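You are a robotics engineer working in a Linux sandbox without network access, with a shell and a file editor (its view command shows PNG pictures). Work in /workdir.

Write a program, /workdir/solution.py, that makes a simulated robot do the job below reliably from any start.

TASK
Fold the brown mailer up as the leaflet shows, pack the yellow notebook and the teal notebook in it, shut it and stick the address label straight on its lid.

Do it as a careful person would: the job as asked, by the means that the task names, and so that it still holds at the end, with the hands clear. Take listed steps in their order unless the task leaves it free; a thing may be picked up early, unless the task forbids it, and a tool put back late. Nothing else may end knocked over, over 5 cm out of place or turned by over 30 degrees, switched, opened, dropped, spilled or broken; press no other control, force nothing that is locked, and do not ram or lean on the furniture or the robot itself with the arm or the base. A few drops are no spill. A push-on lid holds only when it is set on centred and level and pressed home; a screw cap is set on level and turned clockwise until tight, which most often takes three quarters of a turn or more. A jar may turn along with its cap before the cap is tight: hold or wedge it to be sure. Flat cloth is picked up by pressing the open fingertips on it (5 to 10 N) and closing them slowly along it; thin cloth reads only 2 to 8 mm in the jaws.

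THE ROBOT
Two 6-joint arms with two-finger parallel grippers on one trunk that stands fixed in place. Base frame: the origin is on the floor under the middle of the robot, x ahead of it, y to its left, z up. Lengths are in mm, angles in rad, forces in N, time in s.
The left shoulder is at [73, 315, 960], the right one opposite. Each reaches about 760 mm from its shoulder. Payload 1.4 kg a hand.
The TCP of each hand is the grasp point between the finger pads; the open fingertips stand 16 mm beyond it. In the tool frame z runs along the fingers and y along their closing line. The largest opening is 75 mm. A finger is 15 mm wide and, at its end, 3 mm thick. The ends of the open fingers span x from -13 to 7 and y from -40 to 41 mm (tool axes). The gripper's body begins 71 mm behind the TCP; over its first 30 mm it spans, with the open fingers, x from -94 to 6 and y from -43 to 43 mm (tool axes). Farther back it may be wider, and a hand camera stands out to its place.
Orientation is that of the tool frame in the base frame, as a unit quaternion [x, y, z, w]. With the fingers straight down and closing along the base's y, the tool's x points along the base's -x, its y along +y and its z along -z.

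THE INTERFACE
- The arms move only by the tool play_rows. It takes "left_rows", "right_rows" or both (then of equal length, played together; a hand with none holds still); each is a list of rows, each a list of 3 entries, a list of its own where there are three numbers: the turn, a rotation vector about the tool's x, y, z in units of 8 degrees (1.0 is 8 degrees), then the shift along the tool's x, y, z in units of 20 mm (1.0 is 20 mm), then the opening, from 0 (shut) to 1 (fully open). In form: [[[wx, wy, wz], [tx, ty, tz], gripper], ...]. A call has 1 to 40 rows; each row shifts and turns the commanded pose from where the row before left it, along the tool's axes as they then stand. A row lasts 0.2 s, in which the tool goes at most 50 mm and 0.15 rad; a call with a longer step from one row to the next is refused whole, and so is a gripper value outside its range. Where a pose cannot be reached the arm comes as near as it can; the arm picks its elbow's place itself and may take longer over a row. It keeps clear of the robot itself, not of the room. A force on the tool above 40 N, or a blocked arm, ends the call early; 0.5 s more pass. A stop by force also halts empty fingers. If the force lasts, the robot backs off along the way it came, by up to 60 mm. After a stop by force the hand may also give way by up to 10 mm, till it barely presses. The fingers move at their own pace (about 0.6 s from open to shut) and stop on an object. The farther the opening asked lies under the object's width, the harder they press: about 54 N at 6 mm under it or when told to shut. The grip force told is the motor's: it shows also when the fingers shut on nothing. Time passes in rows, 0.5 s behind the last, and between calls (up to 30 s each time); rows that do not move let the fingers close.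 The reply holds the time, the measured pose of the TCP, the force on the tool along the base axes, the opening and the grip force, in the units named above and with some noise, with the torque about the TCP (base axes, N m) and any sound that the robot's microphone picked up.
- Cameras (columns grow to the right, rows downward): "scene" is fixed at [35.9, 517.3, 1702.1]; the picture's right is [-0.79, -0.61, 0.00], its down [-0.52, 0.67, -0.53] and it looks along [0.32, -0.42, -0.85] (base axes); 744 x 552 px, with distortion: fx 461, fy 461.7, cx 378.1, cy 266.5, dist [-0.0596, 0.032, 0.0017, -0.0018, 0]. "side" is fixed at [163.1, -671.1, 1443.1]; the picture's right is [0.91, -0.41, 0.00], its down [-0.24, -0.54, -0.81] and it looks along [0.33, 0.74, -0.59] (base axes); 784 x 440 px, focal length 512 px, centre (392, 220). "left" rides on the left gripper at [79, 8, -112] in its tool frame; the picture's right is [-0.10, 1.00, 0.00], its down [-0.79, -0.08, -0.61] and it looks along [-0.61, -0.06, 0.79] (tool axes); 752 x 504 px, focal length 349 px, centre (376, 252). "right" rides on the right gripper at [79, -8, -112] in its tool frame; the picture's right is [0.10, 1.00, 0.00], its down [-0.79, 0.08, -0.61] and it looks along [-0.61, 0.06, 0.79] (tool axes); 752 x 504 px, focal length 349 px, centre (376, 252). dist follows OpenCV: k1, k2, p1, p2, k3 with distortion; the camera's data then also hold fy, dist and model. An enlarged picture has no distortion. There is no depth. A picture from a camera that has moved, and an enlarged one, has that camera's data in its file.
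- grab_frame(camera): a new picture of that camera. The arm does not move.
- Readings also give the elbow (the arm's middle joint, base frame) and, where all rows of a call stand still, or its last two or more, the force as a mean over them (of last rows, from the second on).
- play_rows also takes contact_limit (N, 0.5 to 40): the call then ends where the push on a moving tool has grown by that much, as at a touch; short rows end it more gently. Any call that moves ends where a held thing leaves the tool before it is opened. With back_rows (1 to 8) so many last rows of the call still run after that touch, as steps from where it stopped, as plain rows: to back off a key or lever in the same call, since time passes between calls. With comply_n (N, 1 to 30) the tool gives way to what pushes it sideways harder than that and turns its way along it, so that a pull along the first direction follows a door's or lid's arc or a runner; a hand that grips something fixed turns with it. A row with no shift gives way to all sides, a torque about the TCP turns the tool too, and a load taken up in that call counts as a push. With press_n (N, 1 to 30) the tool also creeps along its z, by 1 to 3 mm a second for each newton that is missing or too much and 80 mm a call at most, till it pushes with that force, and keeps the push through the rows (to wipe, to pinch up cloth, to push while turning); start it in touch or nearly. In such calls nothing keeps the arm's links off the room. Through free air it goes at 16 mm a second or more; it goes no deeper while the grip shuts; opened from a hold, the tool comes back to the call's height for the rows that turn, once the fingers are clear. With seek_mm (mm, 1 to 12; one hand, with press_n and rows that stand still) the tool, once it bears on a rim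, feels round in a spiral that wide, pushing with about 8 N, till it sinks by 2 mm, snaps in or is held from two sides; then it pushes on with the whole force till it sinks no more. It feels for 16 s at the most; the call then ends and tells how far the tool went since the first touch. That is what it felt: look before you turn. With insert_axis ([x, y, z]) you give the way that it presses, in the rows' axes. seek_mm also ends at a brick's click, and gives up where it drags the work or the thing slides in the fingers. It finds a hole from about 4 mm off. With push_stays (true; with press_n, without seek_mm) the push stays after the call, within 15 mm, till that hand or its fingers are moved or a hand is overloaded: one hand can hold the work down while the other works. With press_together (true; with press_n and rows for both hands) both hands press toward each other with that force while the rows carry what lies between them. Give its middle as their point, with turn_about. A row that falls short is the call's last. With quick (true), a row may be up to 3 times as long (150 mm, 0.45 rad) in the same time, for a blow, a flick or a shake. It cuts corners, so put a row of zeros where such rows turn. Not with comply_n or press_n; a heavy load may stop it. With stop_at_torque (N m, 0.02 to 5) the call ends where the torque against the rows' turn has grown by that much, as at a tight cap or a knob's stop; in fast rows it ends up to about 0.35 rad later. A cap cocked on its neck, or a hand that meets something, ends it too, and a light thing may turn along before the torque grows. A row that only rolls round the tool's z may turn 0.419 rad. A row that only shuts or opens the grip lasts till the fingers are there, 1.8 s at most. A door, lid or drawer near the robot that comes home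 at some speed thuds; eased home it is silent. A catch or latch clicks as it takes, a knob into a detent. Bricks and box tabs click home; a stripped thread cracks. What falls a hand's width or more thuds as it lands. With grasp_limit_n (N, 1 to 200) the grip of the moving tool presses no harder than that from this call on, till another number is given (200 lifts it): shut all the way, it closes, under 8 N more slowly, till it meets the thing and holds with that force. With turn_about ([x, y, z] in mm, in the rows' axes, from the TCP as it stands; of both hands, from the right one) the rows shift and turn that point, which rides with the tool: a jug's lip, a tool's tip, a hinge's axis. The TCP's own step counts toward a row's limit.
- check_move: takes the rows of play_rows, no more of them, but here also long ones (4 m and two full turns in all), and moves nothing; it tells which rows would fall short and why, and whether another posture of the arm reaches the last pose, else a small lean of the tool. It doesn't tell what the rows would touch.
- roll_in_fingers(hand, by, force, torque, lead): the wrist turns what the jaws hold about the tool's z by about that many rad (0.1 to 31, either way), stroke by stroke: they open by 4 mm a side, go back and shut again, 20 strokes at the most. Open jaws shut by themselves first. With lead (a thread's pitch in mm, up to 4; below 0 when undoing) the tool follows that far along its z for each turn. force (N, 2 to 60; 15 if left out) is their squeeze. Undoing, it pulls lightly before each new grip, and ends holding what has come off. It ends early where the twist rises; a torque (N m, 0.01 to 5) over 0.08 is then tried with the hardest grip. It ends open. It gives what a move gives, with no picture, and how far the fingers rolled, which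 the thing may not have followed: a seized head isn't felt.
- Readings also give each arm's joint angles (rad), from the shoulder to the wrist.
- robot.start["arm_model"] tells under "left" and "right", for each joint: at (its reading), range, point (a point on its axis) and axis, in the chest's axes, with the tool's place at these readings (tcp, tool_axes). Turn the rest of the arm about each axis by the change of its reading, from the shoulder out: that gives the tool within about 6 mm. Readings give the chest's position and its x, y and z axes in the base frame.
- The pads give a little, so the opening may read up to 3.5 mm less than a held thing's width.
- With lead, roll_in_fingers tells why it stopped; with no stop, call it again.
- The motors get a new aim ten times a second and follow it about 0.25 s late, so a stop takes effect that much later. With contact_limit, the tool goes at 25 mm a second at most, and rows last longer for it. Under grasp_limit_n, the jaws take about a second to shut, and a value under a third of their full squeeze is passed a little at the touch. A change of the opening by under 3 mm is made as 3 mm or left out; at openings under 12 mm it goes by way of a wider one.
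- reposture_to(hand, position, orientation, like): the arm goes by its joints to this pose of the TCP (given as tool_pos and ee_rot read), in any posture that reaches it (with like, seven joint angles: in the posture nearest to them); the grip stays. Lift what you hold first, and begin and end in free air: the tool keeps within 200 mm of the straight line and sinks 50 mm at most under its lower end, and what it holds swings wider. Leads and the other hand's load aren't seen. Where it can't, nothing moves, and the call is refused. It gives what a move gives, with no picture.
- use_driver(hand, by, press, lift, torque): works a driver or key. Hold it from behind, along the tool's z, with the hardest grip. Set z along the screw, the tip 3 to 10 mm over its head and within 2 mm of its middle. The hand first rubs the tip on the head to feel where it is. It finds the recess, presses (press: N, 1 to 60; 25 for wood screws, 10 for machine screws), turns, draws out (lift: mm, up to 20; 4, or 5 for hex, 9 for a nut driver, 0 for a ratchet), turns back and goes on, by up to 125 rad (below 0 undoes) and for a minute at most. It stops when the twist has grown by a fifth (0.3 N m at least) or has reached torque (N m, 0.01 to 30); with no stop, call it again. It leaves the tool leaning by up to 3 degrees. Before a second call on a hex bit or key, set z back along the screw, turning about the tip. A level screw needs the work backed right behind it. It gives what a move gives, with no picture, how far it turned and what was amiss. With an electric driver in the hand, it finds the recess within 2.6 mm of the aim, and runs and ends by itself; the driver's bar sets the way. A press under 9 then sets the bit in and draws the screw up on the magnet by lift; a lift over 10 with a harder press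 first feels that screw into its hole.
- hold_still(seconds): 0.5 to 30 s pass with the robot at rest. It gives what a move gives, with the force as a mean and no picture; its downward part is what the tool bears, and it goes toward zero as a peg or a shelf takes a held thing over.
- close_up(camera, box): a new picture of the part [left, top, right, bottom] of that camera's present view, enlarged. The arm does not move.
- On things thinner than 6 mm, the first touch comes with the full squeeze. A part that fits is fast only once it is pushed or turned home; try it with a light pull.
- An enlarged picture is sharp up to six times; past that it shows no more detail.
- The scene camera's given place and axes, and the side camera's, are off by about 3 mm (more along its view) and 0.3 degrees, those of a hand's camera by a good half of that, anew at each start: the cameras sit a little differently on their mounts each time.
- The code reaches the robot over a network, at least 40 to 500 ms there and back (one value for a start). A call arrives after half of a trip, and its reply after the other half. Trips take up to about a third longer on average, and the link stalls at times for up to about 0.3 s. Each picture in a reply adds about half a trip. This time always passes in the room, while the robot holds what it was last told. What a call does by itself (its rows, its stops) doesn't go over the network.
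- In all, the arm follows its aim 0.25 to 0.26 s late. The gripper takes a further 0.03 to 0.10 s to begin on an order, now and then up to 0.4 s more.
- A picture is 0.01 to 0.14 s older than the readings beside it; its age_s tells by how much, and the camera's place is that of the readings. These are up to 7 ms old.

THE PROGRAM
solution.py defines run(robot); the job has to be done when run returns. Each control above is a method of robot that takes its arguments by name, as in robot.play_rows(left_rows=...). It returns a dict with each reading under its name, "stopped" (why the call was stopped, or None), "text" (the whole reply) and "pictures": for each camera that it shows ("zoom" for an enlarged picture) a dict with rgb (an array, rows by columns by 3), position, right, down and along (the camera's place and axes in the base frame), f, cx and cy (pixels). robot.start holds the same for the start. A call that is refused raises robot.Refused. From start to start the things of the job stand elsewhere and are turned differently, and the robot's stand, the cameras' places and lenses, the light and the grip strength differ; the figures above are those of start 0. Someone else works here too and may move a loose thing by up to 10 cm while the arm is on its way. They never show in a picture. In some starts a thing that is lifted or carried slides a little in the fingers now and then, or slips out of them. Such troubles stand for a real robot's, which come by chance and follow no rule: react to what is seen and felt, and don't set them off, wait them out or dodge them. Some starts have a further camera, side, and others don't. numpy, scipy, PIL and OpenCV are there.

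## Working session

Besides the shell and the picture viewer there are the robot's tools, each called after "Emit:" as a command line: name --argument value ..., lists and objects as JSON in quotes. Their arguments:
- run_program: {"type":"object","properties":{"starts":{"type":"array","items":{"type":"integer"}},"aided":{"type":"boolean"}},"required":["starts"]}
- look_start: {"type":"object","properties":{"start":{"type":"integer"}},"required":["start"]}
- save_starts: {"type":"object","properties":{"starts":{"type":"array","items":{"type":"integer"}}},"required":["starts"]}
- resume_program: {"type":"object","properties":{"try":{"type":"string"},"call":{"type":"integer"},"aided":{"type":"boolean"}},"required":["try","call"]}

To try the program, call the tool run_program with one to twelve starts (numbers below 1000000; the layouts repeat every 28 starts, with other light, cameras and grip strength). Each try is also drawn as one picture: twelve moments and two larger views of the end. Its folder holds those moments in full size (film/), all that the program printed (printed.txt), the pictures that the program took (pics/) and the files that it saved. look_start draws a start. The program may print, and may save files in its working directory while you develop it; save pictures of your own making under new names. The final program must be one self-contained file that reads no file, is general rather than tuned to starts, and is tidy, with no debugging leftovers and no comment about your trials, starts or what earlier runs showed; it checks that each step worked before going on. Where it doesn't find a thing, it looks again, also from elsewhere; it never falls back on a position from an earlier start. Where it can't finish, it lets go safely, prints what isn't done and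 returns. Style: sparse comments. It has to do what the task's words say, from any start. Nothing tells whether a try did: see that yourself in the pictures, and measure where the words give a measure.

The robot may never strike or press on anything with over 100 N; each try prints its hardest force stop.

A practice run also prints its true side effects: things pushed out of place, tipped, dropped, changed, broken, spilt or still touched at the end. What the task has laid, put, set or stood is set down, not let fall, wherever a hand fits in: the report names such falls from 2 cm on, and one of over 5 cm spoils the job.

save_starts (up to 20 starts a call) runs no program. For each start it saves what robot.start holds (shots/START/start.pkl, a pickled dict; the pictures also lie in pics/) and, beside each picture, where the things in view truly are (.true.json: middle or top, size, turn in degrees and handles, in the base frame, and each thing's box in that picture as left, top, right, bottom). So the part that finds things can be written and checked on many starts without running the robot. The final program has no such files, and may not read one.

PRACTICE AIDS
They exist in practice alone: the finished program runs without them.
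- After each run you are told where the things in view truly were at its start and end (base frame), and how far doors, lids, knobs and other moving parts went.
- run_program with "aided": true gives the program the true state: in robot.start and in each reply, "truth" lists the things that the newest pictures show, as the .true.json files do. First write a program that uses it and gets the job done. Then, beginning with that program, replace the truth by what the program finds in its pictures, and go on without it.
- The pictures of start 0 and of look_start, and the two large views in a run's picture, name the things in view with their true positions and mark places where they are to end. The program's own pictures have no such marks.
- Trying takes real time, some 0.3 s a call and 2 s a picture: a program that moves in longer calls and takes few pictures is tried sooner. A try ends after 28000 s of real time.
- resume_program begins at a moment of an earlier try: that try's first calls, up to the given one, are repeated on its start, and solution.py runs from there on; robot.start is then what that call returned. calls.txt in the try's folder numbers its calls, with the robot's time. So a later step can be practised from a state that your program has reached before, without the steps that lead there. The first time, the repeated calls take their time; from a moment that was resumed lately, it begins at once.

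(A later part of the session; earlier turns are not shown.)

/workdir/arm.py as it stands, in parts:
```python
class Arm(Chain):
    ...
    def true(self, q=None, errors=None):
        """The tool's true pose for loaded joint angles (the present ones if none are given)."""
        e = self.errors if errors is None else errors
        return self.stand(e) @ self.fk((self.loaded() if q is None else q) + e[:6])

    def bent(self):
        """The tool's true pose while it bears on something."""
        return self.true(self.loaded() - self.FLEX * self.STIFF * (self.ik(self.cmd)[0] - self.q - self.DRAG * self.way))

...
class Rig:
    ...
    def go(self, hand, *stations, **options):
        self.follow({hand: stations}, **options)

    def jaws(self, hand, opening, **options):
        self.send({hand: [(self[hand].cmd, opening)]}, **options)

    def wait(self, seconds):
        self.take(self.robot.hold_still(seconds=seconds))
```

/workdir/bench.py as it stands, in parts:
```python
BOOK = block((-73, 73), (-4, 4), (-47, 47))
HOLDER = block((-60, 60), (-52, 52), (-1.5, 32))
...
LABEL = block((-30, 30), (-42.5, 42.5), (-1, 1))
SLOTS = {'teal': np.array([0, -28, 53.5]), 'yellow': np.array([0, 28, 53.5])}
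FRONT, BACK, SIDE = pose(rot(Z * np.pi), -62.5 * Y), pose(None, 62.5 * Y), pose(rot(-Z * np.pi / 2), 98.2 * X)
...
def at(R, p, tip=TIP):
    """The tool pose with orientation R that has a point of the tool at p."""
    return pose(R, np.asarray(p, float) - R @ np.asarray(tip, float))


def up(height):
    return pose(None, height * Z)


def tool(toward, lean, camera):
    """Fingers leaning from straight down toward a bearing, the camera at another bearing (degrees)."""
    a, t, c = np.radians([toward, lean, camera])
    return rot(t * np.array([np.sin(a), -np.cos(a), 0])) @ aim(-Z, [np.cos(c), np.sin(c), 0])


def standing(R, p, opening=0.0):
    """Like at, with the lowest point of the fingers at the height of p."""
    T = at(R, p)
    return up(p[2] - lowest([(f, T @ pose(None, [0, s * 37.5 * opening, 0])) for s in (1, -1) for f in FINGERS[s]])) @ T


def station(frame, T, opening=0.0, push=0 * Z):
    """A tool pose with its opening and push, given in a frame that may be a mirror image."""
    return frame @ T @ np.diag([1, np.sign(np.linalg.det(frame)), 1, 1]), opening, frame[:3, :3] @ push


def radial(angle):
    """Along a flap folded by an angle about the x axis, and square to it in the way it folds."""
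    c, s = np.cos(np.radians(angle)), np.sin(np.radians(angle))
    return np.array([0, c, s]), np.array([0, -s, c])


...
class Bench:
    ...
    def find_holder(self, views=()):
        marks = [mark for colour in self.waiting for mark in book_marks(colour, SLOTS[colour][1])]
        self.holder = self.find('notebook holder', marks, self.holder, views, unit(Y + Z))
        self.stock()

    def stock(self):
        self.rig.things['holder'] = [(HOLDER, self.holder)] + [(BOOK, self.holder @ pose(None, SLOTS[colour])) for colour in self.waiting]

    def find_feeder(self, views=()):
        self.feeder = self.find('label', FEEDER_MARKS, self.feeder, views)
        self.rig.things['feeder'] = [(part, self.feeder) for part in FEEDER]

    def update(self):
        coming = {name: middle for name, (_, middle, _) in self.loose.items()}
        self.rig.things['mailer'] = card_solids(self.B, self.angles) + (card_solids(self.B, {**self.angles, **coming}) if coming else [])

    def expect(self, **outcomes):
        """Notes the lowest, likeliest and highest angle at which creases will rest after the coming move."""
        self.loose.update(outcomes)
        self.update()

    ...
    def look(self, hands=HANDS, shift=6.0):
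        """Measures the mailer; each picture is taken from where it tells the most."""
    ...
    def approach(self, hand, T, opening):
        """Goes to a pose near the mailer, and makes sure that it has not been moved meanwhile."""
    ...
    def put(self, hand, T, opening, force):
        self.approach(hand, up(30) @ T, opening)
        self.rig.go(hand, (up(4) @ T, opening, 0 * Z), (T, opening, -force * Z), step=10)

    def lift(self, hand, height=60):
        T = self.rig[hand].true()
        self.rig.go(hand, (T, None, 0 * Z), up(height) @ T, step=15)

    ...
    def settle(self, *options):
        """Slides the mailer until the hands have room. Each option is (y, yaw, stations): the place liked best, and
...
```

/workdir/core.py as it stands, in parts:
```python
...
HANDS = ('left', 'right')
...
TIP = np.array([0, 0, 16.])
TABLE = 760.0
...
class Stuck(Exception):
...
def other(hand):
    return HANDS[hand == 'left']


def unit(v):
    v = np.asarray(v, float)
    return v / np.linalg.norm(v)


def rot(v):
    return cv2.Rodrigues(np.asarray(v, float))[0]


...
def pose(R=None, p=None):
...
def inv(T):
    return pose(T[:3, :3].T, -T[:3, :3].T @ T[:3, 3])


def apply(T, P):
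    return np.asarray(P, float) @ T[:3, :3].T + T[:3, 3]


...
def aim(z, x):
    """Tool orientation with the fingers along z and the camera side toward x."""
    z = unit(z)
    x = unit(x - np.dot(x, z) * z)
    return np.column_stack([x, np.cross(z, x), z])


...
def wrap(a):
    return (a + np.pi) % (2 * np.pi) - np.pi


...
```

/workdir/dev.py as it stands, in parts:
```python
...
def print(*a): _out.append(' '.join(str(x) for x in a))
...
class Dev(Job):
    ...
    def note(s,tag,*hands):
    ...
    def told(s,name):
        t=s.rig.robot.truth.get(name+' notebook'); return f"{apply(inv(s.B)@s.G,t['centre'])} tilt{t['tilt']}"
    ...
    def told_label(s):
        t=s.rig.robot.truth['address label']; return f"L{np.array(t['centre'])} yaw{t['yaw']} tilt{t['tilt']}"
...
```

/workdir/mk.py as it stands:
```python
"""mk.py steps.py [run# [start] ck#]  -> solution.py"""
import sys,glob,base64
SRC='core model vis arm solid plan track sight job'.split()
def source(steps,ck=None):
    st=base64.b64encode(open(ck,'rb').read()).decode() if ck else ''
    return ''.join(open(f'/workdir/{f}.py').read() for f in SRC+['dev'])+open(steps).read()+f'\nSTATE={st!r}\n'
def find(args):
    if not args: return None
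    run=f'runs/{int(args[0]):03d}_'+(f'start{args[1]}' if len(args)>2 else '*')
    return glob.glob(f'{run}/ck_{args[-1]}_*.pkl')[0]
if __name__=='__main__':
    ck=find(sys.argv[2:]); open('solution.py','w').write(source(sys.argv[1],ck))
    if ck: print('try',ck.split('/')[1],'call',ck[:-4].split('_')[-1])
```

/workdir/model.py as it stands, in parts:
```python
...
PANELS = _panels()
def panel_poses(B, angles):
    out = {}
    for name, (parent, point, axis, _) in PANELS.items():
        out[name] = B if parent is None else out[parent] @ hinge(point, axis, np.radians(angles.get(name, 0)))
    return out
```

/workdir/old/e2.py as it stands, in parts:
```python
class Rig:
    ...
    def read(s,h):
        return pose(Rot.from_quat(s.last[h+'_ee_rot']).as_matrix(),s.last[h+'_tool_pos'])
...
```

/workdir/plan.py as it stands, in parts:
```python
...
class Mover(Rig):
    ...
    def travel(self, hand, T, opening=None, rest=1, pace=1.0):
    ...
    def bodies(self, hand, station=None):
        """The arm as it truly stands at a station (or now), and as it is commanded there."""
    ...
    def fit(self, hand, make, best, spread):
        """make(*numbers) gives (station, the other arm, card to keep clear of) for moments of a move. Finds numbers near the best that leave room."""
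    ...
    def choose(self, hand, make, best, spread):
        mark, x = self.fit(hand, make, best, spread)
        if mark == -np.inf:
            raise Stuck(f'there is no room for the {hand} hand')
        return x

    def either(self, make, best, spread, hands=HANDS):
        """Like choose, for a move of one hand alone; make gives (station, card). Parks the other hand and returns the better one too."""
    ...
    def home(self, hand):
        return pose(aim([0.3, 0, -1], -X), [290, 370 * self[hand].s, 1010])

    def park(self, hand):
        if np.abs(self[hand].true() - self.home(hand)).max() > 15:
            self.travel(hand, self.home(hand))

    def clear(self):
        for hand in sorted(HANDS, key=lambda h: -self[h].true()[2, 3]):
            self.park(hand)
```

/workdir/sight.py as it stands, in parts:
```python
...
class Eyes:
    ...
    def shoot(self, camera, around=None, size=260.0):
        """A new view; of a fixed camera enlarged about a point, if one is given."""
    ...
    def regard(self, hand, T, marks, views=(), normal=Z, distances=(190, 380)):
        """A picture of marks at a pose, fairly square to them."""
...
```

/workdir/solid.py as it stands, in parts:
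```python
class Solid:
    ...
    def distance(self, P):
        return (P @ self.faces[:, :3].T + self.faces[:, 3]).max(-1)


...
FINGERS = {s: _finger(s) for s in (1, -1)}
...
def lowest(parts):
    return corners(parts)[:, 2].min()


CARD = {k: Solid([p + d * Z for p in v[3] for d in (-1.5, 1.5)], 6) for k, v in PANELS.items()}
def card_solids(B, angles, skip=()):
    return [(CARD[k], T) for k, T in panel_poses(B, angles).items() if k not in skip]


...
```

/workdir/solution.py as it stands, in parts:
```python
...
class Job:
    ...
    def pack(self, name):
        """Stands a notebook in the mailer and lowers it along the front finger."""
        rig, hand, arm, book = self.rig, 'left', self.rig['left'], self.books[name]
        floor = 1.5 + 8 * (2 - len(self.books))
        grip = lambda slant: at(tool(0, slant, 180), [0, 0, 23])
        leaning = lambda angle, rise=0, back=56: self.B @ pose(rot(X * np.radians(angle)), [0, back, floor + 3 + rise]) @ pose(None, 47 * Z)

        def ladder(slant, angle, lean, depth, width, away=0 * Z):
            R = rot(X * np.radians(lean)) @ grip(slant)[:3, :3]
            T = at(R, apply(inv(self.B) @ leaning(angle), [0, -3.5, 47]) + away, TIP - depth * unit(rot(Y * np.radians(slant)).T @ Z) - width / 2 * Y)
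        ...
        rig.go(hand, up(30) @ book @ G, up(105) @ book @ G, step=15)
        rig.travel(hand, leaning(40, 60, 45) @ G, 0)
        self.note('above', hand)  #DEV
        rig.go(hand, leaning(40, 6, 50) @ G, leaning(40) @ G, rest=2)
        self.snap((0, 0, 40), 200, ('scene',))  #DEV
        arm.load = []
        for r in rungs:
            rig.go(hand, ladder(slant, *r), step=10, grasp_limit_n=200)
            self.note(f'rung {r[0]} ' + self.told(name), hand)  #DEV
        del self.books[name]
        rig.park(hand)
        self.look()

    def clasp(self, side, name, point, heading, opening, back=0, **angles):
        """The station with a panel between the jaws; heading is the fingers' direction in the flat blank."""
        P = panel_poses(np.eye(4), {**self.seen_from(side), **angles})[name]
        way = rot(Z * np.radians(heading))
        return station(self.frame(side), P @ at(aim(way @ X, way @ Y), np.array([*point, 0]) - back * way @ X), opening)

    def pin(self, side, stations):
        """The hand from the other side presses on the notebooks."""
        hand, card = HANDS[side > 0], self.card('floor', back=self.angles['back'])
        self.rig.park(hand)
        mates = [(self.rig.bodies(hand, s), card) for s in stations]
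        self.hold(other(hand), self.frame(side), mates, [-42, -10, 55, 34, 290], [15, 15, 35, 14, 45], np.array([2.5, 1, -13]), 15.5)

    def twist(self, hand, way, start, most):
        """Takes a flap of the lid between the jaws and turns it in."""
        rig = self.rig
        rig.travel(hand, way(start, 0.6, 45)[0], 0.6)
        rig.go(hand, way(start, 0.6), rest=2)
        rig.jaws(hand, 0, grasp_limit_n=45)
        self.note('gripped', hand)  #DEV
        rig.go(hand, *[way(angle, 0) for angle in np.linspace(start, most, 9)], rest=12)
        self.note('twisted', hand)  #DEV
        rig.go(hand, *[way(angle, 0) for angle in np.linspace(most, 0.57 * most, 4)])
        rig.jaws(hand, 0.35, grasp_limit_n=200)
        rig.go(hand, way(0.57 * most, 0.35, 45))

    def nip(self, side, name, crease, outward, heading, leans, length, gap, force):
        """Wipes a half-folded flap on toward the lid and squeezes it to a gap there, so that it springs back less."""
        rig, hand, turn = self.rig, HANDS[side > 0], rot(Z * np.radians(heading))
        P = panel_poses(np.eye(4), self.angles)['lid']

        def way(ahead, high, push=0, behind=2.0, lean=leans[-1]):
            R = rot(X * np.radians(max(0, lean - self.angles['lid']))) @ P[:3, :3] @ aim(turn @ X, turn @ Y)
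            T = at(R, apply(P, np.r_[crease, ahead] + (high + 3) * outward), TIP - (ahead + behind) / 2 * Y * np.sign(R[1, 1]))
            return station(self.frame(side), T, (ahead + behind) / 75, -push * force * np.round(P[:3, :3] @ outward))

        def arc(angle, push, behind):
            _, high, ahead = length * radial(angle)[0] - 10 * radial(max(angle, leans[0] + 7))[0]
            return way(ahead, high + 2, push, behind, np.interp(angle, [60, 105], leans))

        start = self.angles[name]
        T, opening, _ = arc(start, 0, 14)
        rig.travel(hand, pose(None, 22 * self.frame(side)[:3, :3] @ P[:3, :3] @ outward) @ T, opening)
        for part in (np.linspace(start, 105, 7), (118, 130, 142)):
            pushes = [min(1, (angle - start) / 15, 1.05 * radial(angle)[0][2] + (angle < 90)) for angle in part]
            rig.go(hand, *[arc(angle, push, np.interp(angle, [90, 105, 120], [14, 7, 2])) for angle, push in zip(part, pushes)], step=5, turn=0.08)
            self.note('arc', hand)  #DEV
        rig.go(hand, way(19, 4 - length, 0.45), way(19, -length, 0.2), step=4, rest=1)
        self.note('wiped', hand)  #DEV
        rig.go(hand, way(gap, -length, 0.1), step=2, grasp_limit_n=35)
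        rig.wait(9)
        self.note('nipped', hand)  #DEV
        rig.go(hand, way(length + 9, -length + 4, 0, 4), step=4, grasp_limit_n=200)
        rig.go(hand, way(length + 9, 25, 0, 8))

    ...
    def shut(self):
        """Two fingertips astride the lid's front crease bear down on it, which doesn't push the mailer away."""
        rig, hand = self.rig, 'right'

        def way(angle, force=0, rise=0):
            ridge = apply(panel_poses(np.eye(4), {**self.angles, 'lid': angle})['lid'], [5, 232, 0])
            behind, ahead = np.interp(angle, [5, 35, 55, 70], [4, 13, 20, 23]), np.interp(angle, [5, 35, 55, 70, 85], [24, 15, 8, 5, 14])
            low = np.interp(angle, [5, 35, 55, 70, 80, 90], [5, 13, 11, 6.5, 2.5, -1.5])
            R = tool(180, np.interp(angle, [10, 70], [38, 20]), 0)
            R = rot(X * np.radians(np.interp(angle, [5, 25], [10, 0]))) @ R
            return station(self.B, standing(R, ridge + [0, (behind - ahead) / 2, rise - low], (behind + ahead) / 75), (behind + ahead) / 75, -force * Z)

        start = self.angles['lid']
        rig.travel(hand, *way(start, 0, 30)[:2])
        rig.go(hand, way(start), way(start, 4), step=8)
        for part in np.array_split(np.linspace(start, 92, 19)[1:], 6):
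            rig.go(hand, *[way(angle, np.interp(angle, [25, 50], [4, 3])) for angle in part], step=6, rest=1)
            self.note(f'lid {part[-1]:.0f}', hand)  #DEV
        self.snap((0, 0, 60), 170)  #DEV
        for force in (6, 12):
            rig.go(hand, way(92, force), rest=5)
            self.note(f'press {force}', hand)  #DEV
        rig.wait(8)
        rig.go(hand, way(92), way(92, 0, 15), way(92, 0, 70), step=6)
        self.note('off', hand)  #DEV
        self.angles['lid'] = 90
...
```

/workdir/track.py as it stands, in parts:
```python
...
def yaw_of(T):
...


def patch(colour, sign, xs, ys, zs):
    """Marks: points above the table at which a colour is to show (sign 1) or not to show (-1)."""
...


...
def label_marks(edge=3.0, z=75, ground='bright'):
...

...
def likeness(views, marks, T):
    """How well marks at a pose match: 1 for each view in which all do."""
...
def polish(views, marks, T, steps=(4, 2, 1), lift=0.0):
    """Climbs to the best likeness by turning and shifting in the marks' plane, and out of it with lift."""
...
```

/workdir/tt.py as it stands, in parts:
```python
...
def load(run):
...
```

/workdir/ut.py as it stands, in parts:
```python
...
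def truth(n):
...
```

```bash
cd /workdir && cat > fold.py <<'E'


def bearing(angle, inward, forward):
    along, square = radial(angle)
    return forward * square - inward * along


def pusher(angle, length, depth, lean, camera=0, x=0.0, slant=0.0, width=0.0):
    """The leading finger behind a flap that is folded about the x axis, reaching in under its edge by depth."""
    along, square = radial(angle)
    gape = np.radians(max(0, 83 - lean - angle))
    p = x * X + (length - depth * np.cos(gape)) * along - (1.5 + depth * np.sin(gape)) * square
    R = rot(-X * np.radians(lean)) @ tool(180, slant, camera)
    T = at(R, p, [0, -(2.5 + width / 2) * np.sign(R[1, 1]), 16])
    return up(max(0, -1.5 - lowest([(FINGERS[s][0], T) for s in (1, -1)]))) @ T


def against(name, P, T):
    """T moved square to a panel at P until the shut fingers touch its outer face."""
    points = apply(inv(P) @ T, np.vstack([TIP] + [f.points for s in (1, -1) for f in FINGERS[s][:2]]))
    near = CARD[name].distance(points * [1, 1, 0]) < 0
    return pose(None, P[:3, 2] * (-1.5 - points[near | (np.arange(len(points)) == 0), 2].max())) @ T


class Folder(Bench):
    """Folds the walls. Moves are laid out for side 1; for side -1 they are mirrored."""
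    # Where the holding hand presses: x, y, bearing of its lean, lean, bearing of its camera; their leeway; its push.
    HOLDS = {'back': ([10, -32, 100, 46, 10], [30, 5, 25, 10, 30], [0, 2, -21]),
             'front': ([50, 10, 200, 22, 0], [35, 20, 90, 20, 80], [0, -4.5, -24]),
             'side': ([-50, -20, 35, 25, 305], [20, 20, 50, 12, 45], [2.5, 0, -18]),
             'lid': ([-42, -10, 55, 34, 290], [15, 15, 35, 14, 45], [2.5, 1, -13])}
    EARS = {'bear': [135, 28, 212, 0.1], 'fear': [130, 22, 208, 0.3]}

    def press(self, side, kind, spot=None):
        x, y, *turn = self.HOLDS[kind][0] if spot is None else spot
        return station(self.frame(side), standing(tool(*turn), [x, y, 15.5 if kind == 'lid' else 1.5]), 0, np.array(self.HOLDS[kind][2]))

    def hold(self, hand, way, best, spread, mates):
        """Presses shut fingers down at way(numbers), clear of the other arm's coming postures and of the card that goes with each."""
        found = way(self.rig.choose(hand, lambda *x: [(way(x), *mate) for mate in mates], best, spread))
        self.put(hand, found[0], 0, -found[2][2])
        self.rig.go(hand, found)

    def hold_down(self, hand, side, kind, mates):
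        self.hold(hand, lambda spot: self.press(side, kind, spot), *self.HOLDS[kind][:2], mates)

    def card(self, *skip, **angles):
        """The card to keep clear of; the upright lid may be pushed back a little."""
        return card_solids(self.B, {**self.angles, 'back': min(self.angles['back'], 78), **angles}, skip)

    def seen_from(self, side):
        swap = str.maketrans('LR', 'RL') if side < 0 else {}
        return {name.translate(swap): angle for name, angle in self.angles.items()}

    def edge(self, frame, panel, point):
        """Angle and distance of a point of a panel, seen from the crease of a frame."""
        p = apply(inv(frame) @ panel_poses(self.B, self.angles)[panel], point)
        return np.degrees(np.arctan2(p[2], p[1])), np.hypot(*p[1:])

    def touch(self, side, name, point, R, force=0, rise=0, **angles):
        """The station at which shut fingers push on the outer face of a panel."""
        P = panel_poses(np.eye(4), {**self.seen_from(side), **angles})[name]
        T = against(name, P, at(R, apply(P, [*point, -1.5])))
        return station(self.frame(side), up(rise) @ T, 0, force * P[:3, 2])

    def sweep(self, hand, frame, way, angle, end, force, most, step=16):
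        """Pushes a flap round its crease, harder as the finger lags; way(angle, force) is the station there."""
        arm = self.rig[hand]
        for _ in range(int((end - angle) / step) + 5):
            target = min(angle + step, end)
            self.rig.go(hand, way(target, force), step=8)
            goal, tip = (apply(inv(frame) @ T, TIP) for T in (arm.goal, arm.bent()))
            lag = np.degrees(wrap(np.arctan2(goal[2], goal[1]) - np.arctan2(tip[2], tip[1])))
            self.note(f'sweep {target:.0f} lag {lag:.0f} rho {np.hypot(*tip[1:]):.0f}/{np.hypot(*goal[1:]):.0f} R {force:.1f}')  #DEV
            angle, force = target - lag, np.clip(force + 0.002 * lag * np.hypot(*goal[1:]), 0, most)
            if target == end and lag < 3:
                break

    def pry_way(self, frame, length, x, slant=0.0):
        """Stations at which the pad of an open finger bears on the cut edge of a flap."""
        def way(angle, force=0, inward=0, away=0 * Z):
            along, square = radial(angle)
            T = at(rot(-X * np.radians(8)) @ tool(180, slant, 0), x * X + length * along - 1.5 * square + away, TIP - 37.5 * Y)
            return station(frame, T, 1, bearing(angle, inward, force))
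        return way

    def pry(self, hand, side, way, tops, force):
        """Lifts a flat flap by friction: a little, so that the pad can get below its edge, then far enough to leave a set."""
        rig = self.rig
        rig.travel(hand, way(0, 0, 0, [0, 8, 25])[0], 1)
        rig[hand].tip = TIP - 37.5 * side * Y
        for top in tops:
            rig.go(hand, way(0, 0, 0, [0, 8, 4]), way(0, -5, 0, [0, 8, 0]), step=7, rest=1)
            rig.go(hand, way(0, -4, 3, [0, 8, 0]), *[way(0, -4, 7.5)] * 2, way(0, -4, 6.5), way(0, 0, 6.5), step=5, rest=1)
            arc = np.linspace(0, top, int(top / 6) + 1)[1:]
            rig.go(hand, *[way(angle, force * min(1, angle / 15), np.interp(angle, [16, 28], [6.5, 3.5])) for angle in arc], step=10, rest=8)
            self.note('pried', hand)  #DEV
            rig.go(hand, way(0.4 * top, 0, 2), way(0.4 * top), way(0.4 * top, 0, 0, [0, 12, 0]), step=14)
        rig.go(hand, way(0.4 * top, 0, 0, [0, 12, 30]), step=14)
        rig[hand].tip = TIP

    def pinch_way(self, side, x, tilt, width=60, force=22, inward=0):
        T = at(tool(-90, tilt, 0), [x, 0.5 * width - 77, 1.5], TIP - width / 2 * Y)
        return station(self.frame(side), T, width / 75, inward * Y - force * Z)

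    def back_way(self, side, length=212.5, first=10):
        def way(angle, force, inward=0, away=0 * Z):
            T = pusher(angle, length, np.interp(angle, [60, 85, 105, 130], [first, 40, 75, 174]), np.interp(angle, [0, 30, 90], [10, 20, 35]), 0, 20)
            return station(self.frame(side) @ BACK, pose(None, away) @ T, 0, bearing(angle, inward, force))
        return way

    def front_way(self, side, depth=10):
        def way(angle, force, away=0 * Z):
            T = pusher(angle, 48, np.interp(angle, [60, 90], [depth, 10]), np.interp(angle, [20, 140], [18, 30]), 180, 40, -10)
            return station(self.frame(side) @ FRONT, pose(None, away) @ T, 0, bearing(angle, 0 if np.any(away) else np.interp(angle, [25, 60], [5, 0]), force))
        return way

    def lay_crosswise(self):
        """Lays the mailer with its lid toward one arm and its front toward the other; returns the side that this makes."""
        options = []
        for side in (1, -1):
            near, far, back, front = [HANDS[side < 0]], [HANDS[side > 0]], self.back_way(side), self.front_way(side)
            stations = [(far, self.pry_way(self.frame(side) @ BACK, 212.5, 20)(0)), (far, back(50, 2)), (far, back(105, 2)), (far, back(155, 10)),
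                        (near, self.press(side, 'back')), (near, front(20, 5)), (near, front(150, 7)), (far, self.press(side, 'front')),
                        (HANDS, self.pinch_way(side, 40, 28))]
            options.append((105 * side, 90 + 80 * side, stations))
        return (1, -1)[self.settle(*options)]

    def pry_front(self):
        """One finger stands on the floor while the other squeezes the wall's edge and tips it up."""
        rig, side = self.rig, self.lay_crosswise()
        card = self.card('floor', 'front', 'outerL', 'outerR', 'fearL', 'fearR') if self.angles['back'] > 30 else []
        hand, (x, top) = rig.either(lambda x, top: [(self.pinch_way(side, x, tilt), card) for tilt in (0, top)], [50, 28], [28, 4])
        way = lambda *rest: self.pinch_way(side, x, *rest)
        self.approach(hand, up(25) @ way(-3, 75)[0], 1)
        self.expect(front=(-3, 20, 45))
        rig[hand].tip = TIP - 22 * side * Y
        rig.go(hand, (up(4) @ way(-3, 75)[0], 1, 0 * Z), way(-3, 75, 22, 4), step=10)
        rig.jaws(hand, 0.7, grasp_limit_n=19)
        rig[hand].tip = TIP - 45 * side * Y
        T, _, push = way(top, 66, 21, 4)
        rig.go(hand, (T, 0.7, push), turn=0.065)
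        self.note(f"pried {rig.reply[hand + '_grasp_force']}", hand)  #DEV
        rig.go(hand, way(top, 75, 0), up(18) @ way(top, 75)[0], up(50) @ way(-3, 75)[0], grasp_limit_n=200)
        rig[hand].tip = TIP

    def fold_back(self):
        """Sweeps the lid up and over, and holds the back wall bent past upright, since it springs back."""
        rig, side = self.rig, self.lay_crosswise()
        hand, way = HANDS[side > 0], self.back_way(side)
        rig.park(other(hand))
        rig.travel(hand, way(self.angles['back'], 0, 0, [0, 20, 110])[0], 1)
        mates = [(rig.bodies(hand, way(angle, force)), self.card('floor', back=min(angle, 143))) for angle, force in ((155, 10), (110, 2))]
        self.hold_down(other(hand), side, 'back', mates)
        for attempt in range(5):
            frame = self.frame(side) @ BACK
            start, length = self.edge(frame, 'tuck', [0, 275, 0])
            if start > 3:
                break
            if attempt == 4:
                raise Stuck('the lid does not come up')
            self.expect(back=(-3, 6, 20), lid=(-4, 3, 15))
            self.pry(hand, side, self.pry_way(frame, 212.5, 20), (10, 36), 1.3)
            self.look([hand])
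        way = self.back_way(side, length, np.clip(length * np.sin(np.radians(start)) - 3, 4, 18))
        rig.travel(hand, way(start, 0, 0, [0, 18, 30])[0], 0)
        self.expect(back=(0, 86, 100), lid=(-8, 5, 70), bearL=(-45, -10, 10), bearR=(-45, -10, 10))
        rig.go(hand, way(start, 0, 0, [0, 18, 0]), way(start, 0), step=10)
        self.note('under', hand, other(hand))  #DEV
        self.sweep(hand, frame, way, start, 105, 1.3, 2.4, step=20)
        rig.go(hand, *[way(angle, force, 0.7 * force) for angle, force in ((110, 1.9), (117, 2.6), (124, 3.8), (130, 5.5))], step=10, rest=1)
        self.sweep(hand, frame, way, 130, 155, 6, 12, step=12)
        rig.wait(10)
        self.note('over', hand, other(hand))  #DEV
        rig.go(hand, way(130, 3), *[way(angle, 0) for angle in (118, 105, 90)], way(90, 0, 0, [0, 30, 60]), step=16)
        self.lift(other(hand))

    def fold_front(self):
        if self.angles['front'] < 10:
            return self.pry_front()
        rig, side = self.rig, self.lay_crosswise()
        hand, start = HANDS[side < 0], self.angles['front']
        way = self.front_way(side, np.clip(48 * np.sin(np.radians(start)) - 3, 4, 12))
        rig.park(other(hand))
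        rig.travel(hand, way(start, 0, [0, 40, 70])[0], 0)
        mates = [(rig.bodies(hand, way(angle, 7)), self.card('floor', 'outerL', 'outerR', front=angle)) for angle in (150, 20, 50, 90, 130)]
        self.hold_down(other(hand), side, 'front', mates)
        rig.travel(hand, way(start, 0, [0, 12, 20])[0], 0)
        self.expect(front=(0, 86, 100), fearL=(-45, -10, 10), fearR=(-45, -10, 10))
        rig.go(hand, way(start, 0, [0, 12, 0]), way(start, 0), step=5)
        self.note('touch', hand, other(hand))  #DEV
        self.sweep(hand, self.frame(side) @ FRONT, way, start, 155, 5, 12)
        rig.wait(8)
        self.note('over', hand, other(hand))  #DEV
        rig.go(hand, way(130, 3), way(105, 0), way(82, 0), way(82, 0, [0, 15, 40]), step=15)
        self.lift(other(hand))

    def ear_way(self, side, name, toward, lean, camera, turn):
        sign = 1 if name == 'bear' else -1
        return lambda angle, *push: self.touch(side, name + 'R', (135, 86 * sign), tool(toward, lean, camera - sign * turn * angle), *push, **{name + 'R': angle})

    def flap_way(self, side, first=10):
        def way(angle, force, away=0 * Z):
            width = np.interp(angle, [50, 90], [0, 52])
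            lean, slant = np.interp(angle, [10, 40, 90, 160], [14, 20, 20, 0]), np.interp(angle, [10, 70], [12, 33])
            T = pusher(angle, 101, np.interp(angle, [50, 90], [first, 15]), lean, 0, np.interp(angle, [10, 80], [30, 4]), slant, width)
            return station(self.frame(side) @ SIDE, pose(None, away) @ T, width / 75, bearing(angle, 0, force))
        return way

    def roll_way(self, side, angle, force, outward=0, away=0 * Z):
        T = pusher(angle, 53, np.interp(angle, [90, 180], [13, 16]), np.interp(angle, [90, 160], [20, 0]), 0, 4, 33, 52)
        return station(self.frame(side) @ SIDE @ up(48), pose(None, away) @ T, 52 / 75, bearing(angle, outward, force))

    def wipe_way(self, side, height, force=0, inner=None, tilt=0.0):
        inner, outer = inner or np.interp(height, [30, 52], [-26, -35]), np.interp(height, [36, 45], [3, 15]) + 0.6 * tilt
        T = at(rot(X * np.radians(tilt)) @ tool(180, 33, 0), [4, (inner + outer) / 2, height])
        return station(self.frame(side) @ SIDE, T, (outer - inner) / 75, -force * Z - np.interp(height, [25, 45], [0, 1]) * Y)

    def fold_side(self, side):
        """Turns a side's ears in, raises its wall and rolls it over them, while the other hand holds the floor."""
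        rig, hand, tag = self.rig, HANDS[side > 0], 'LR'[side > 0]
        rolling = lambda: [self.roll_way(side, 185, 5), self.wipe_way(side, 12, 5), self.roll_way(side, 120, 5)]
        stations = [self.pry_way(self.frame(side) @ SIDE, 101, 40, 8)(0, -4, 6.5, [0, 8, 0]), self.flap_way(side)(20, 2, [0, 15, 0]), *rolling()[:2]]
        stations += [self.ear_way(side, name, *best)(angle, 1.5) for name, best in self.EARS.items() for angle in (-20, 148)]
        self.settle((15 * side, -90, [([hand], s) for s in stations] + [([other(hand)], self.press(side, 'side'))]))
        rig.clear()
        mate, ears = rig.bodies(other(hand), self.press(side, 'side')), {}
        for name, best in self.EARS.items():
            card = self.card(name + tag, 'floor', back=self.angles['back'])
            make = lambda *x: [(self.ear_way(side, name, *x)(angle, 1.5), mate, card) for angle in (148, self.angles[name + tag] - 20, 40, 100)]
            if self.angles['outer' + tag] < 30:
                ears[name] = rig.choose(hand, make, best, [25, 9, 16, 0.2])
        stations = rolling() + [self.ear_way(side, name, *x)(angle, 1.5) for name, x in ears.items() for angle in (148, 90)]
        card = self.card('floor', back=self.angles['back']) + ([] if self.locked else self.card('floor', back=92, lid=self.angles['lid'] + 8))
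        self.hold_down(other(hand), side, 'side', [(rig.bodies(hand, s), card) for s in stations])
        for attempt in range(5):
            low = [name for name in ears if self.angles[name + tag] < 75]
            if low and attempt > 2:
                raise Stuck('an ear does not stay in')
            for name in low:
                self.fold_ear(hand, name + tag, self.ear_way(side, name, *ears[name]))
            if not low:
                if self.locked or not ears or min(self.angles['front'], self.angles['back']) > 84 - attempt / 2:
                    break
                self.straighten(side)
            self.look([hand])
        self.raise_side(side)
        self.lock_side(side)
        self.lift(other(hand), 70)

    def fold_ear(self, hand, name, way):
        rig, behind = self.rig, self.angles[name] - 20
        rig.travel(hand, way(behind, 0, 45)[0], 0)
        wall = PANELS[name][0]
        self.expect(**{name: (-30, 85, 115), wall: tuple(self.angles[wall] + np.array([-12, -3, 5]))})
        rig.go(hand, way(behind), *[way(angle, 1.1) for angle in np.linspace(behind + 20, 145, 10)], step=9, rest=1)
        rig.wait(5)
        self.note('ear', hand)  #DEV
        rig.go(hand, way(125, 0.5), way(100, 0), way(100, 0, 55), step=15)

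    def straighten(self, side):
        """Pushes the long walls upright, so that their ears don't stand in the way of the side wall."""
        rig, hand, now = self.rig, HANDS[side > 0], self.angles
        mate = rig.bodies(other(hand))
        for wall, name, point, before, after, force in (
                ('front', 'front', (62, -99), dict(front=now['front'] - 16), dict(front=91), 3.5),
                ('back', 'tuck', (55, 262), dict(back=now['back'] - 5), dict(back=92, lid=now['lid'] + 8), 0.8)):
            if now[wall] > 86:
                continue
            way = lambda R, *push, **angles: self.touch(side, name, point, R, *push, **angles)
            moments = ((0, 30, before), (force, 0, after), (0, 0, before))
            make = lambda *x: [(way(tool(*x), *push, **angles), mate, card_solids(self.B, {**now, **angles}, [name])) for *push, angles in moments]
            R = tool(*rig.choose(hand, make, [90, 20, 240], [70, 20, 80]))
            rig.travel(hand, way(R, 0, 30, **before)[0], 0)
            self.expect(**{wall: (now[wall] - 5, 87, 95)})
            rig.go(hand, way(R, **before), way(R, force, **after), step=7, rest=4)
            self.note('straight', hand)  #DEV
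            rig.go(hand, way(R, **before), way(R, 0, 30, **before), step=10)

    def raise_side(self, side):
        rig, hand, tag = self.rig, HANDS[side > 0], 'LR'[side > 0]
        for attempt in range(5):
            frame = self.frame(side) @ SIDE
            start, _ = self.edge(frame, 'inner' + tag, [199.2 * side, 0, 0])
            if start > 5:
                break
            if attempt == 4:
                raise Stuck('a side flap does not come up')
            self.expect(**{'outer' + tag: (-3, 10, 28)})
            self.pry(hand, side, self.pry_way(frame, 101, 40, 8), (14, 38), 1.7)
            self.look([hand])
        outcome = {'outer' + tag: (0, 89, 95), 'top' + tag: (0, 80, 100), 'inner' + tag: (0, 95, 115)}
        if self.angles['top' + tag] + self.angles['inner' + tag] > 45:  # a flap that is already curled is met lower down
            rig.travel(hand, *self.roll_way(side, 165, 0, 0, [0, 100, 25])[:2])
            self.expect(**outcome)
            rig.go(hand, self.roll_way(side, 165, 0, 0, [0, 100, -4]), self.roll_way(side, 165, 1, 2, [0, 30, -4]), step=8)
        else:
            way = self.flap_way(side, np.clip(101 * np.sin(np.radians(start)) - 3, 4, 15))
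            rig.travel(hand, *way(start, 0, [0, 15, 30])[:2])
            self.expect(**outcome)
            rig.go(hand, way(start, 0, [0, 15, 0]), way(start, 0), step=10)
            self.note('under', hand, other(hand))  #DEV
            self.sweep(hand, frame, way, start, 90, 1.8, 4, step=20)
            rig.go(hand, *[self.roll_way(side, *moment) for moment in ((90, 2), (120, 2.7), (150, 3))], step=7)
        rig.go(hand, self.roll_way(side, 170, 3, -0.5), self.roll_way(side, 180, 3, -1), step=7, rest=1)
        self.note('rolled', hand)  #DEV

    def lock_side(self, side):
        """Wipes the inner wall down, and pinches and tilts the double wall until its tabs click."""
        rig, hand, tag, clicks = self.rig, HANDS[side > 0], 'LR'[side > 0], self.rig.clicks
        rig.go(hand, *[self.wipe_way(side, height, 3) for height in (52, 44, 34, 22, 12)], self.wipe_way(side, 12, 1), step=6, rest=1)
        self.note('wiped', hand)  #DEV
        rig.jaws(hand, 0, grasp_limit_n=25)
        for tilt, force in ((0, 0), (0, -3), (6, 0), (12, 5), (12, 12), (17, 3), (20, 10)):
            rig.go(hand, (self.wipe_way(side, 12, 0, -9, tilt)[0], 0, -force * Z), rest=3)
            self.note(f'tilt {tilt} {force}', hand)  #DEV
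            if rig.clicks > clicks and tilt >= 12:
                break
        rig.go(hand, (self.wipe_way(side, 12, 0, -9)[0], 0, 0 * Z))
        rig.jaws(hand, 0.5, grasp_limit_n=200)
        ridge = lambda height, force=0: station(self.frame(side) @ SIDE, standing(tool(180, 33, 0), [4, -3.4, height]), 0, -force * Z)
        rig.go(hand, ridge(62)[0], step=14)
        rig.jaws(hand, 0)
        rig.go(hand, ridge(50), ridge(49.5, 14), rest=8)
        self.note('ridge', hand)  #DEV
        rig.go(hand, ridge(50), ridge(100), step=15)
        if rig.clicks > clicks:
            self.locked.append(tag)
            self.loose = {}
            self.angles.update({name + tag: angle for name, angle in dict(fear=89.5, bear=89.5, outer=89.4, top=86.5, inner=92.7).items()})
            self.expect(front=(80, 89, 95), back=(80, 89, 95))
E
cat > job.py <<'E'


class Job(Folder):
    """Packs, shuts and labels the folded mailer, and leads through all steps."""
    # The front fingertip's y and height, the hand's lean and its opening, as a notebook is let down along that finger.
    RUNGS = ((8, 54.5, 40, 14), (3.5, 53, 36, 30), (-15.5, 35.5, 24, 50), (-22, 23, 22, 58), (-26, 7, 20, 62), (-39, 7, 11, 62), (-39, 75, 11, 62))

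    def __init__(self, robot):
        super().__init__(robot)
        self.packed, self.labelled, self.source = [], False, None

    def face(self, *stations):
        self.settle((0, -90, stations))

    def pack(self, colour):
        """Stands a notebook in the mailer and lowers it along the front finger."""
        rig, floor = self.rig, 1.5 + 8 * len(self.packed)
        side = 1 if self.holder[1, 3] > 0 else -1
        hand, arm = HANDS[side < 0], rig[HANDS[side < 0]]
        grip = lambda slant: at(tool(0, slant, 180), [0, 0, 23])
        leaning = lambda slant, y, rise: station(self.frame(side), pose(rot(X * np.radians(40)), [0, y, floor + 3 + rise]) @ up(47) @ grip(slant))
        rung = lambda slant, y, z, lean, width: station(self.frame(side), at(rot(X * np.radians(lean)) @ tool(0, slant, 180), [0, y, floor + z], TIP - width / 2 * Y), width / 75)
        self.face(([hand], leaning(20, 45, 60)), ([hand], rung(20, *self.RUNGS[4])))
        self.find_holder()
        book = self.holder @ pose(rot(Z * np.pi * (self.holder[0, 0] < 0)), SLOTS[colour]) @ np.diag([1., side, 1, 1])
        taking = lambda slant, rise: station(up(rise) @ book, grip(slant), 0.45)
        self.stock(colour)
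        card = self.card('floor')
        make = lambda slant: [(s, card) for s in (taking(slant, 105), taking(slant, 0), leaning(slant, 45, 60))] + [(rung(slant, *r), []) for r in self.RUNGS[2:6]]
        _, (slant,) = rig.either(make, [20], [25], [hand])
        self.stock()
        rig.travel(hand, *taking(slant, 50)[:2])
        rig.go(hand, taking(slant, 0), rest=2)
        rig.jaws(hand, 0, grasp_limit_n=40)
        self.note('gripped ' + self.told(colour), hand)  #DEV
        self.stock(colour)
        self.source = taking(slant, 0)[0]
        arm.load = [(BOOK, inv(self.source) @ self.holder @ pose(None, SLOTS[colour]))]
        self.check_grip(hand)
        rig.go(hand, taking(slant, 30)[0], taking(slant, 105)[0], step=15)
        self.check_grip(hand)
        rig.travel(hand, leaning(slant, 45, 60)[0], 0)
        self.note('above ' + self.told(colour), hand)  #DEV
        self.check_grip(hand)
        rig.go(hand, leaning(slant, 50, 6), leaning(slant, 56, 0), rest=2)
        arm.load = []
        for r in self.RUNGS:
            rig.go(hand, rung(slant, *r), step=8, grasp_limit_n=200)
            self.note(f'rung {r[0]} ' + self.told(colour), hand)  #DEV
        self.waiting.remove(colour)
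        marks = patch(colour, 1, np.linspace(-40, 40, 7), np.linspace(-5, 30, 5), floor + 8.5)
        seen = likeness([self.eyes.regard(hand, self.B, marks)], marks, self.B)
        print('packed', colour, seen)  #DEV
        if seen < 0.4:
            raise Stuck(f'the {colour} notebook does not show in the mailer')
        self.packed.append(colour)

    def check_grip(self, hand):
        if not 3.5 < self.rig[hand].width < 12:
            raise Stuck('the notebook is not in the fingers')

    def clasp(self, side, name, point, heading, opening, back=0, **angles):
        """The station with a panel between the jaws; heading is the fingers' direction in the flat blank."""
        P = panel_poses(np.eye(4), {**self.seen_from(side), **angles})[name]
        way = rot(Z * np.radians(heading))
        return station(self.frame(side), P @ at(aim(way @ X, way @ Y), np.array([*point, 0]) - back * way @ X), opening)

    def pin(self, side, stations):
        """The hand from the other side presses on the notebooks."""
        hand = HANDS[side > 0]
        self.face(*[([hand], s) for s in stations()], ([other(hand)], self.press(side, 'lid')))
        self.rig.park(hand)
        card = self.card('floor', back=self.angles['back'])
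        self.hold_down(other(hand), side, 'lid', [(self.rig.bodies(hand, s), card) for s in stations()])

    def twist(self, hand, name, way, most):
        """Takes a flap of the lid between the jaws and turns it in."""
        rig, start = self.rig, self.angles[name]
        rig.travel(hand, way(start, 0.6, 45)[0], 0.6)
        self.expect(**{name: (0, 0.54 * most, 80)})
        rig.go(hand, way(start, 0.6), rest=2)
        rig.jaws(hand, 0, grasp_limit_n=45)
        self.note('gripped', hand)  #DEV
        rig.go(hand, *[way(angle, 0) for angle in np.linspace(start, most, 9)], rest=12)
        self.note('twisted', hand)  #DEV
        rig.go(hand, *[way(angle, 0) for angle in np.linspace(most, 0.57 * most, 4)])
        rig.jaws(hand, 0.35, grasp_limit_n=200)
        rig.go(hand, way(0.57 * most, 0.35, 45))

    def nip(self, side, name, crease, outward, heading, leans, length, gap, force, outcome):
        """Wipes a half-folded flap on toward the lid and squeezes it to a gap there, so that it springs back less."""
        rig, hand, turn = self.rig, HANDS[side > 0], rot(Z * np.radians(heading))
        P = panel_poses(np.eye(4), self.angles)['lid']

        def way(ahead, high, push=0, behind=2.0, lean=leans[-1]):
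            R = rot(X * np.radians(max(0, lean - self.angles['lid']))) @ P[:3, :3] @ aim(turn @ X, turn @ Y)
            T = at(R, apply(P, np.r_[crease, ahead] + (high + 3) * outward), TIP - (ahead + behind) / 2 * Y * np.sign(R[1, 1]))
            return station(self.frame(side), T, (ahead + behind) / 75, -push * force * np.round(P[:3, :3] @ outward))

        def arc(angle, push, behind):
            _, high, ahead = length * radial(angle)[0] - 10 * radial(max(angle, leans[0] + 7))[0]
            return way(ahead, high + 2, push, behind, np.interp(angle, [60, 105], leans))

        start = min(self.angles[name], 95)
        T, opening, _ = arc(start, 0, 14)
        self.approach(hand, pose(None, 22 * self.frame(side)[:3, :3] @ P[:3, :3] @ outward) @ T, opening)
        self.expect(**{name: (30, outcome, 125)}, lid=tuple(self.angles['lid'] + np.array([-10, 0, 12])))
        for part in (np.linspace(start, 105, 7), (118, 130, 142)):
            pushes = [min(1, (angle - start) / 15, 1.05 * radial(angle)[0][2] + (angle < 90)) for angle in part]
            rig.go(hand, *[arc(angle, push, np.interp(angle, [90, 105, 120], [14, 7, 2])) for angle, push in zip(part, pushes)], step=5, turn=0.08)
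            self.note('arc', hand)  #DEV
        rig.go(hand, way(19, 4 - length, 0.45), way(19, -length, 0.2), step=4, rest=1)
        self.note('wiped', hand)  #DEV
        rig.go(hand, way(gap, -length, 0.1), step=2, grasp_limit_n=35)
        rig.wait(9)
        self.note('nipped', hand)  #DEV
        rig.go(hand, way(length + 9, -length + 4, 0, 4), step=4, grasp_limit_n=200)
        rig.go(hand, way(length + 9, 25, 0, 8))

    def fold_wing(self, side):
        hand, name = HANDS[side > 0], 'wing' + 'LR'[side > 0]
        way = lambda angle, *rest: self.clasp(side, 'wingR', (110, 192), 226, *rest, wingR=angle)
        self.pin(side, lambda: [way(112, 0), way(0, 0.6, 45)])
        if self.angles[name] < 45:
            self.twist(hand, name, way, 112)
            self.look([hand])
        if self.angles[name] >= 40:
            self.nip(side, name, (87.3, 182), X, 214, (0, 0), 39, 19, 4.5, 90)
        self.lift(other(hand), 70)

    def fold_tuck(self):
        way = lambda angle, *rest: self.clasp(1, 'tuck', (25, 255), 232, *rest, tuck=angle, lid=np.interp(angle, [0, 50, 88], [self.angles['lid'], 7, -7]))
        self.pin(1, lambda: [way(88, 0), way(60, 0)])
        self.twist('right', 'tuck', way, 88)
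        self.expect(lid=tuple(self.angles['lid'] + np.array([-12, -2, 8])))
        self.lift('left', 70)

    def nip_tuck(self):
        self.face(*[(['right'], self.clasp(1, 'tuck', (10, 255), 232, 0.5, tuck=angle)) for angle in (10, 60)])
        self.rig.park('left')
        self.nip(1, 'tuck', (10, 232), Y, 232, (60, 12), 43, 2, 6, 104)

    def shut_way(self, angle, force=0, rise=0):
        ridge = apply(panel_poses(np.eye(4), {**self.angles, 'lid': angle})['lid'], [5, 232, 0])
        behind, ahead = np.interp(angle, [5, 35, 55, 70], [4, 13, 20, 23]), np.interp(angle, [5, 35, 55, 70, 85], [24, 15, 8, 5, 14])
        low, opening = np.interp(angle, [5, 35, 55, 70, 80, 90], [5, 13, 11, 6.5, 2.5, -1.5]), (behind + ahead) / 75
        R = rot(X * np.radians(np.interp(angle, [5, 25], [10, 0]))) @ tool(180, np.interp(angle, [10, 70], [38, 20]), 0)
        return station(self.B, standing(R, ridge + [0, (behind - ahead) / 2, rise - low], opening), opening, -force * Z)

    def shut(self):
        """Two fingertips astride the lid's front crease bear down on it, which doesn't push the mailer away."""
        rig, hand, way = self.rig, 'right', self.shut_way
        self.face(*[([hand], way(angle, 4)) for angle in (5, 45, 90)])
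        rig.park('left')
        start = self.angles['lid']
        self.approach(hand, *way(start, 0, 30)[:2])
        self.expect(lid=(0, 90, 95))
        rig.go(hand, way(start), way(start, 4), step=8)
        for part in np.array_split(np.linspace(start, 92, 19)[1:], 6):
            rig.go(hand, *[way(angle, np.interp(angle, [25, 50], [4, 3])) for angle in part], step=6, rest=1)
            self.note(f'lid {part[-1]:.0f}', hand)  #DEV
        rig.go(hand, way(92, 6), way(92, 12), rest=5)
        rig.wait(8)
        self.note('pressed', hand)  #DEV
        rig.go(hand, way(92), way(92, 0, 15), way(92, 0, 70), step=6)

    def on_lid(self):
        return self.B @ pose(None, [0, 1.75, 49.5])

    def laying(self, grip, lay, height, back=0.0):
        """The tool pose that holds the label's near end over its place while the far end lies on the lid."""
        slide = 73.5 - np.sqrt(73.5 ** 2 - min(height, 73.5 * np.sin(np.radians(lay + 5))) ** 2)
        return self.on_lid() @ pose(rot(-X * np.radians(lay)), [0, slide - back - 31, height]) @ grip

    def take_label(self, hand):
        """Takes the label by its overhang and peels it off; returns the grip on it and the slope at which to lay it."""
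        rig, found = self.rig, []
        grip = lambda slant, camera: at(rot(Z * np.radians(slant)) @ aim(Y, camera * X), 0 * Z)
        taking = lambda G, pitch, bend, shift=0 * Z: self.feeder @ pose(None, [0, bend, 73.5] + shift) @ pose(rot(-X * np.radians(pitch))) @ pose(None, (-31 - bend) * Y) @ G
        mate = rig.bodies(other(hand), (rig.home(other(hand)), 1, 0 * Z))
        for camera in (-rig[hand].s, rig[hand].s):
            def make(pitch, slant, lay):
                G = grip(slant, camera)
                poses = [(taking(G, pitch, -31), 0.48), (taking(G, pitch, -31, -30 * Y), 0.48), (taking(G, pitch, -18, [0, -25, 45]), 0)]
                poses += [(self.laying(G, lay, *place), 0) for place in ((6, 0), (75, 0), (10, 30))]
                return [((T, opening, 0 * Z), mate, []) for T, opening in poses]

            found.append((*rig.fit(hand, make, [28, 15 * rig[hand].s, 33], [30, 30, 20]), camera))
            if found[-1][0] > 5:
                break
        mark, (pitch, slant, lay), camera = max(found, key=lambda option: option[0])
        if mark == -np.inf:
            raise Stuck('there is no room to take the label')
        G = grip(slant, camera)
        rig.park(other(hand))
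        rig.travel(hand, taking(G, pitch, -31, -30 * Y), 0.48, rest=3)
        view = self.eyes.shoot(hand)
        for edge in (4, 1.5):
            seen, self.feeder = polish([view], label_marks(edge), self.feeder, (edge / 2, edge / 4), 0.5)
        self.found('label near', self.feeder, [seen])  #DEV
        if seen < 0.15:
            self.feeder[2, 3] = TABLE + 1.5
            raise Stuck('the label is not where it was')
        rig.go(hand, taking(G, pitch, -31), step=8, rest=2)
        rig.go(hand, (taking(G, pitch, -18), 0.1), step=2, grasp_limit_n=25)
        rig.jaws(hand, 0)
        self.note('gripped ' + self.told_label(), hand)  #DEV
        self.source = taking(G, pitch, -18)
        rig.go(hand, *[taking(G, pitch, -18, shift) for shift in ([0, -8, 18], [0, -16, 42], [0, -21, 68])], step=5, rest=1)
        self.note('peeled ' + self.told_label(), hand)  #DEV
        rig[hand].load = [(LABEL, inv(G) @ pose(None, 31 * Y))]
        return G, lay

    def measure_grip(self, hand, G):
        """The grip on the label as the other hand's camera sees it, against the lid."""
        arm = self.rig[hand]
        load, arm.load, T = arm.load, [], arm.true() @ inv(G) @ pose(None, 31 * Y)
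        self.rig.things['label'] = [(LABEL, T)]
        try:
            view = self.eyes.regard(other(hand), T, label_marks(3, 1.5), normal=unit(Z - 0.6 * Y))
        finally:
            arm.load = load
            del self.rig.things['label']
        for edge in (8, 4, 1.5):
            seen, T = polish([view], label_marks(edge, 1.5, 'white'), T, (edge / 2, edge / 4))
        self.found('label held', T, [seen])  #DEV
        if seen < 0.35:
            raise Stuck('the label is not in the fingers')
        return pose(None, 31 * Y) @ inv(T) @ arm.true()

    def label(self):
        rig = self.rig
        hand = HANDS[int(self.feeder[1, 3] < 0)]
        side, helper = -rig[hand].s, other(hand)
        pressing = lambda force: lambda x: station(self.on_lid() @ np.diag([side, 1., 1, 1]), standing(tool(*x[2:]), [*x[:2], 0]), 0, -force * Z)
        self.face(([helper], pressing(6)([-5, 18, 0, 25, 300])), ([hand], (self.laying(at(aim(Y, side * X), 0 * Z), 40, 6), 0, 0 * Z)))
        self.find_feeder()
        G, lay = self.take_label(hand)
        rig.travel(hand, self.laying(G, lay, 73.5 * np.sin(np.radians(lay + 5)) + 22), 0, rest=3, pace=0.6)
        self.note('above ' + self.told_label(), hand)  #DEV
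        G = self.measure_grip(hand, G)
        way = lambda height, back=0, opening=0: (self.laying(G, lay, height, back), opening, 0 * Z)
        mates = [(rig.bodies(hand, s), []) for s in (way(5), way(70), way(12, 0, 0.25), way(12, 35, 0.25))]
        self.hold(helper, pressing(7), [-58, 0, 0, 25, 300], [8, 25, 60, 15, 60], mates)
        self.expect(lid=(20, 90, 95))
        rig[hand].load = []
        for height in (55, 35, 20, 5):
            rig.go(hand, way(height), step=5, rest=1)
            self.note(f'down {height} ' + self.told_label(), hand)  #DEV
        self.lift(helper, 30)
        self.hold(helper, pressing(6), [-5, 18, 0, 25, 300], [8, 8, 60, 15, 60], mates[:1] + mates[2:])
        rig.go(hand, way(9, 0, 0.2), rest=3, grasp_limit_n=200)
        rig.go(hand, way(9, 35, 0.2), step=3, rest=1)
        self.note('let go ' + self.told_label(), hand, helper)  #DEV
        rig.park(hand)
        self.lift(helper, 30)
        self.smooth_label(helper, side)

    def smooth_label(self, hand, side):
        """Dabs the label down row by row, since wiping would drag the mailer along, and checks where it is."""
        rig, lid = self.rig, self.on_lid()
        way = lambda lean, y, rise=0, force=0: station(lid @ np.diag([side, 1., 1, 1]), standing(tool(90, lean, 270), [0, y, rise], 0.45), 0.45, -force * Z)
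        _, (lean,) = rig.either(lambda lean: [(way(lean, y, 0, 6), []) for y in (36, -36)], [15], [25], [hand])
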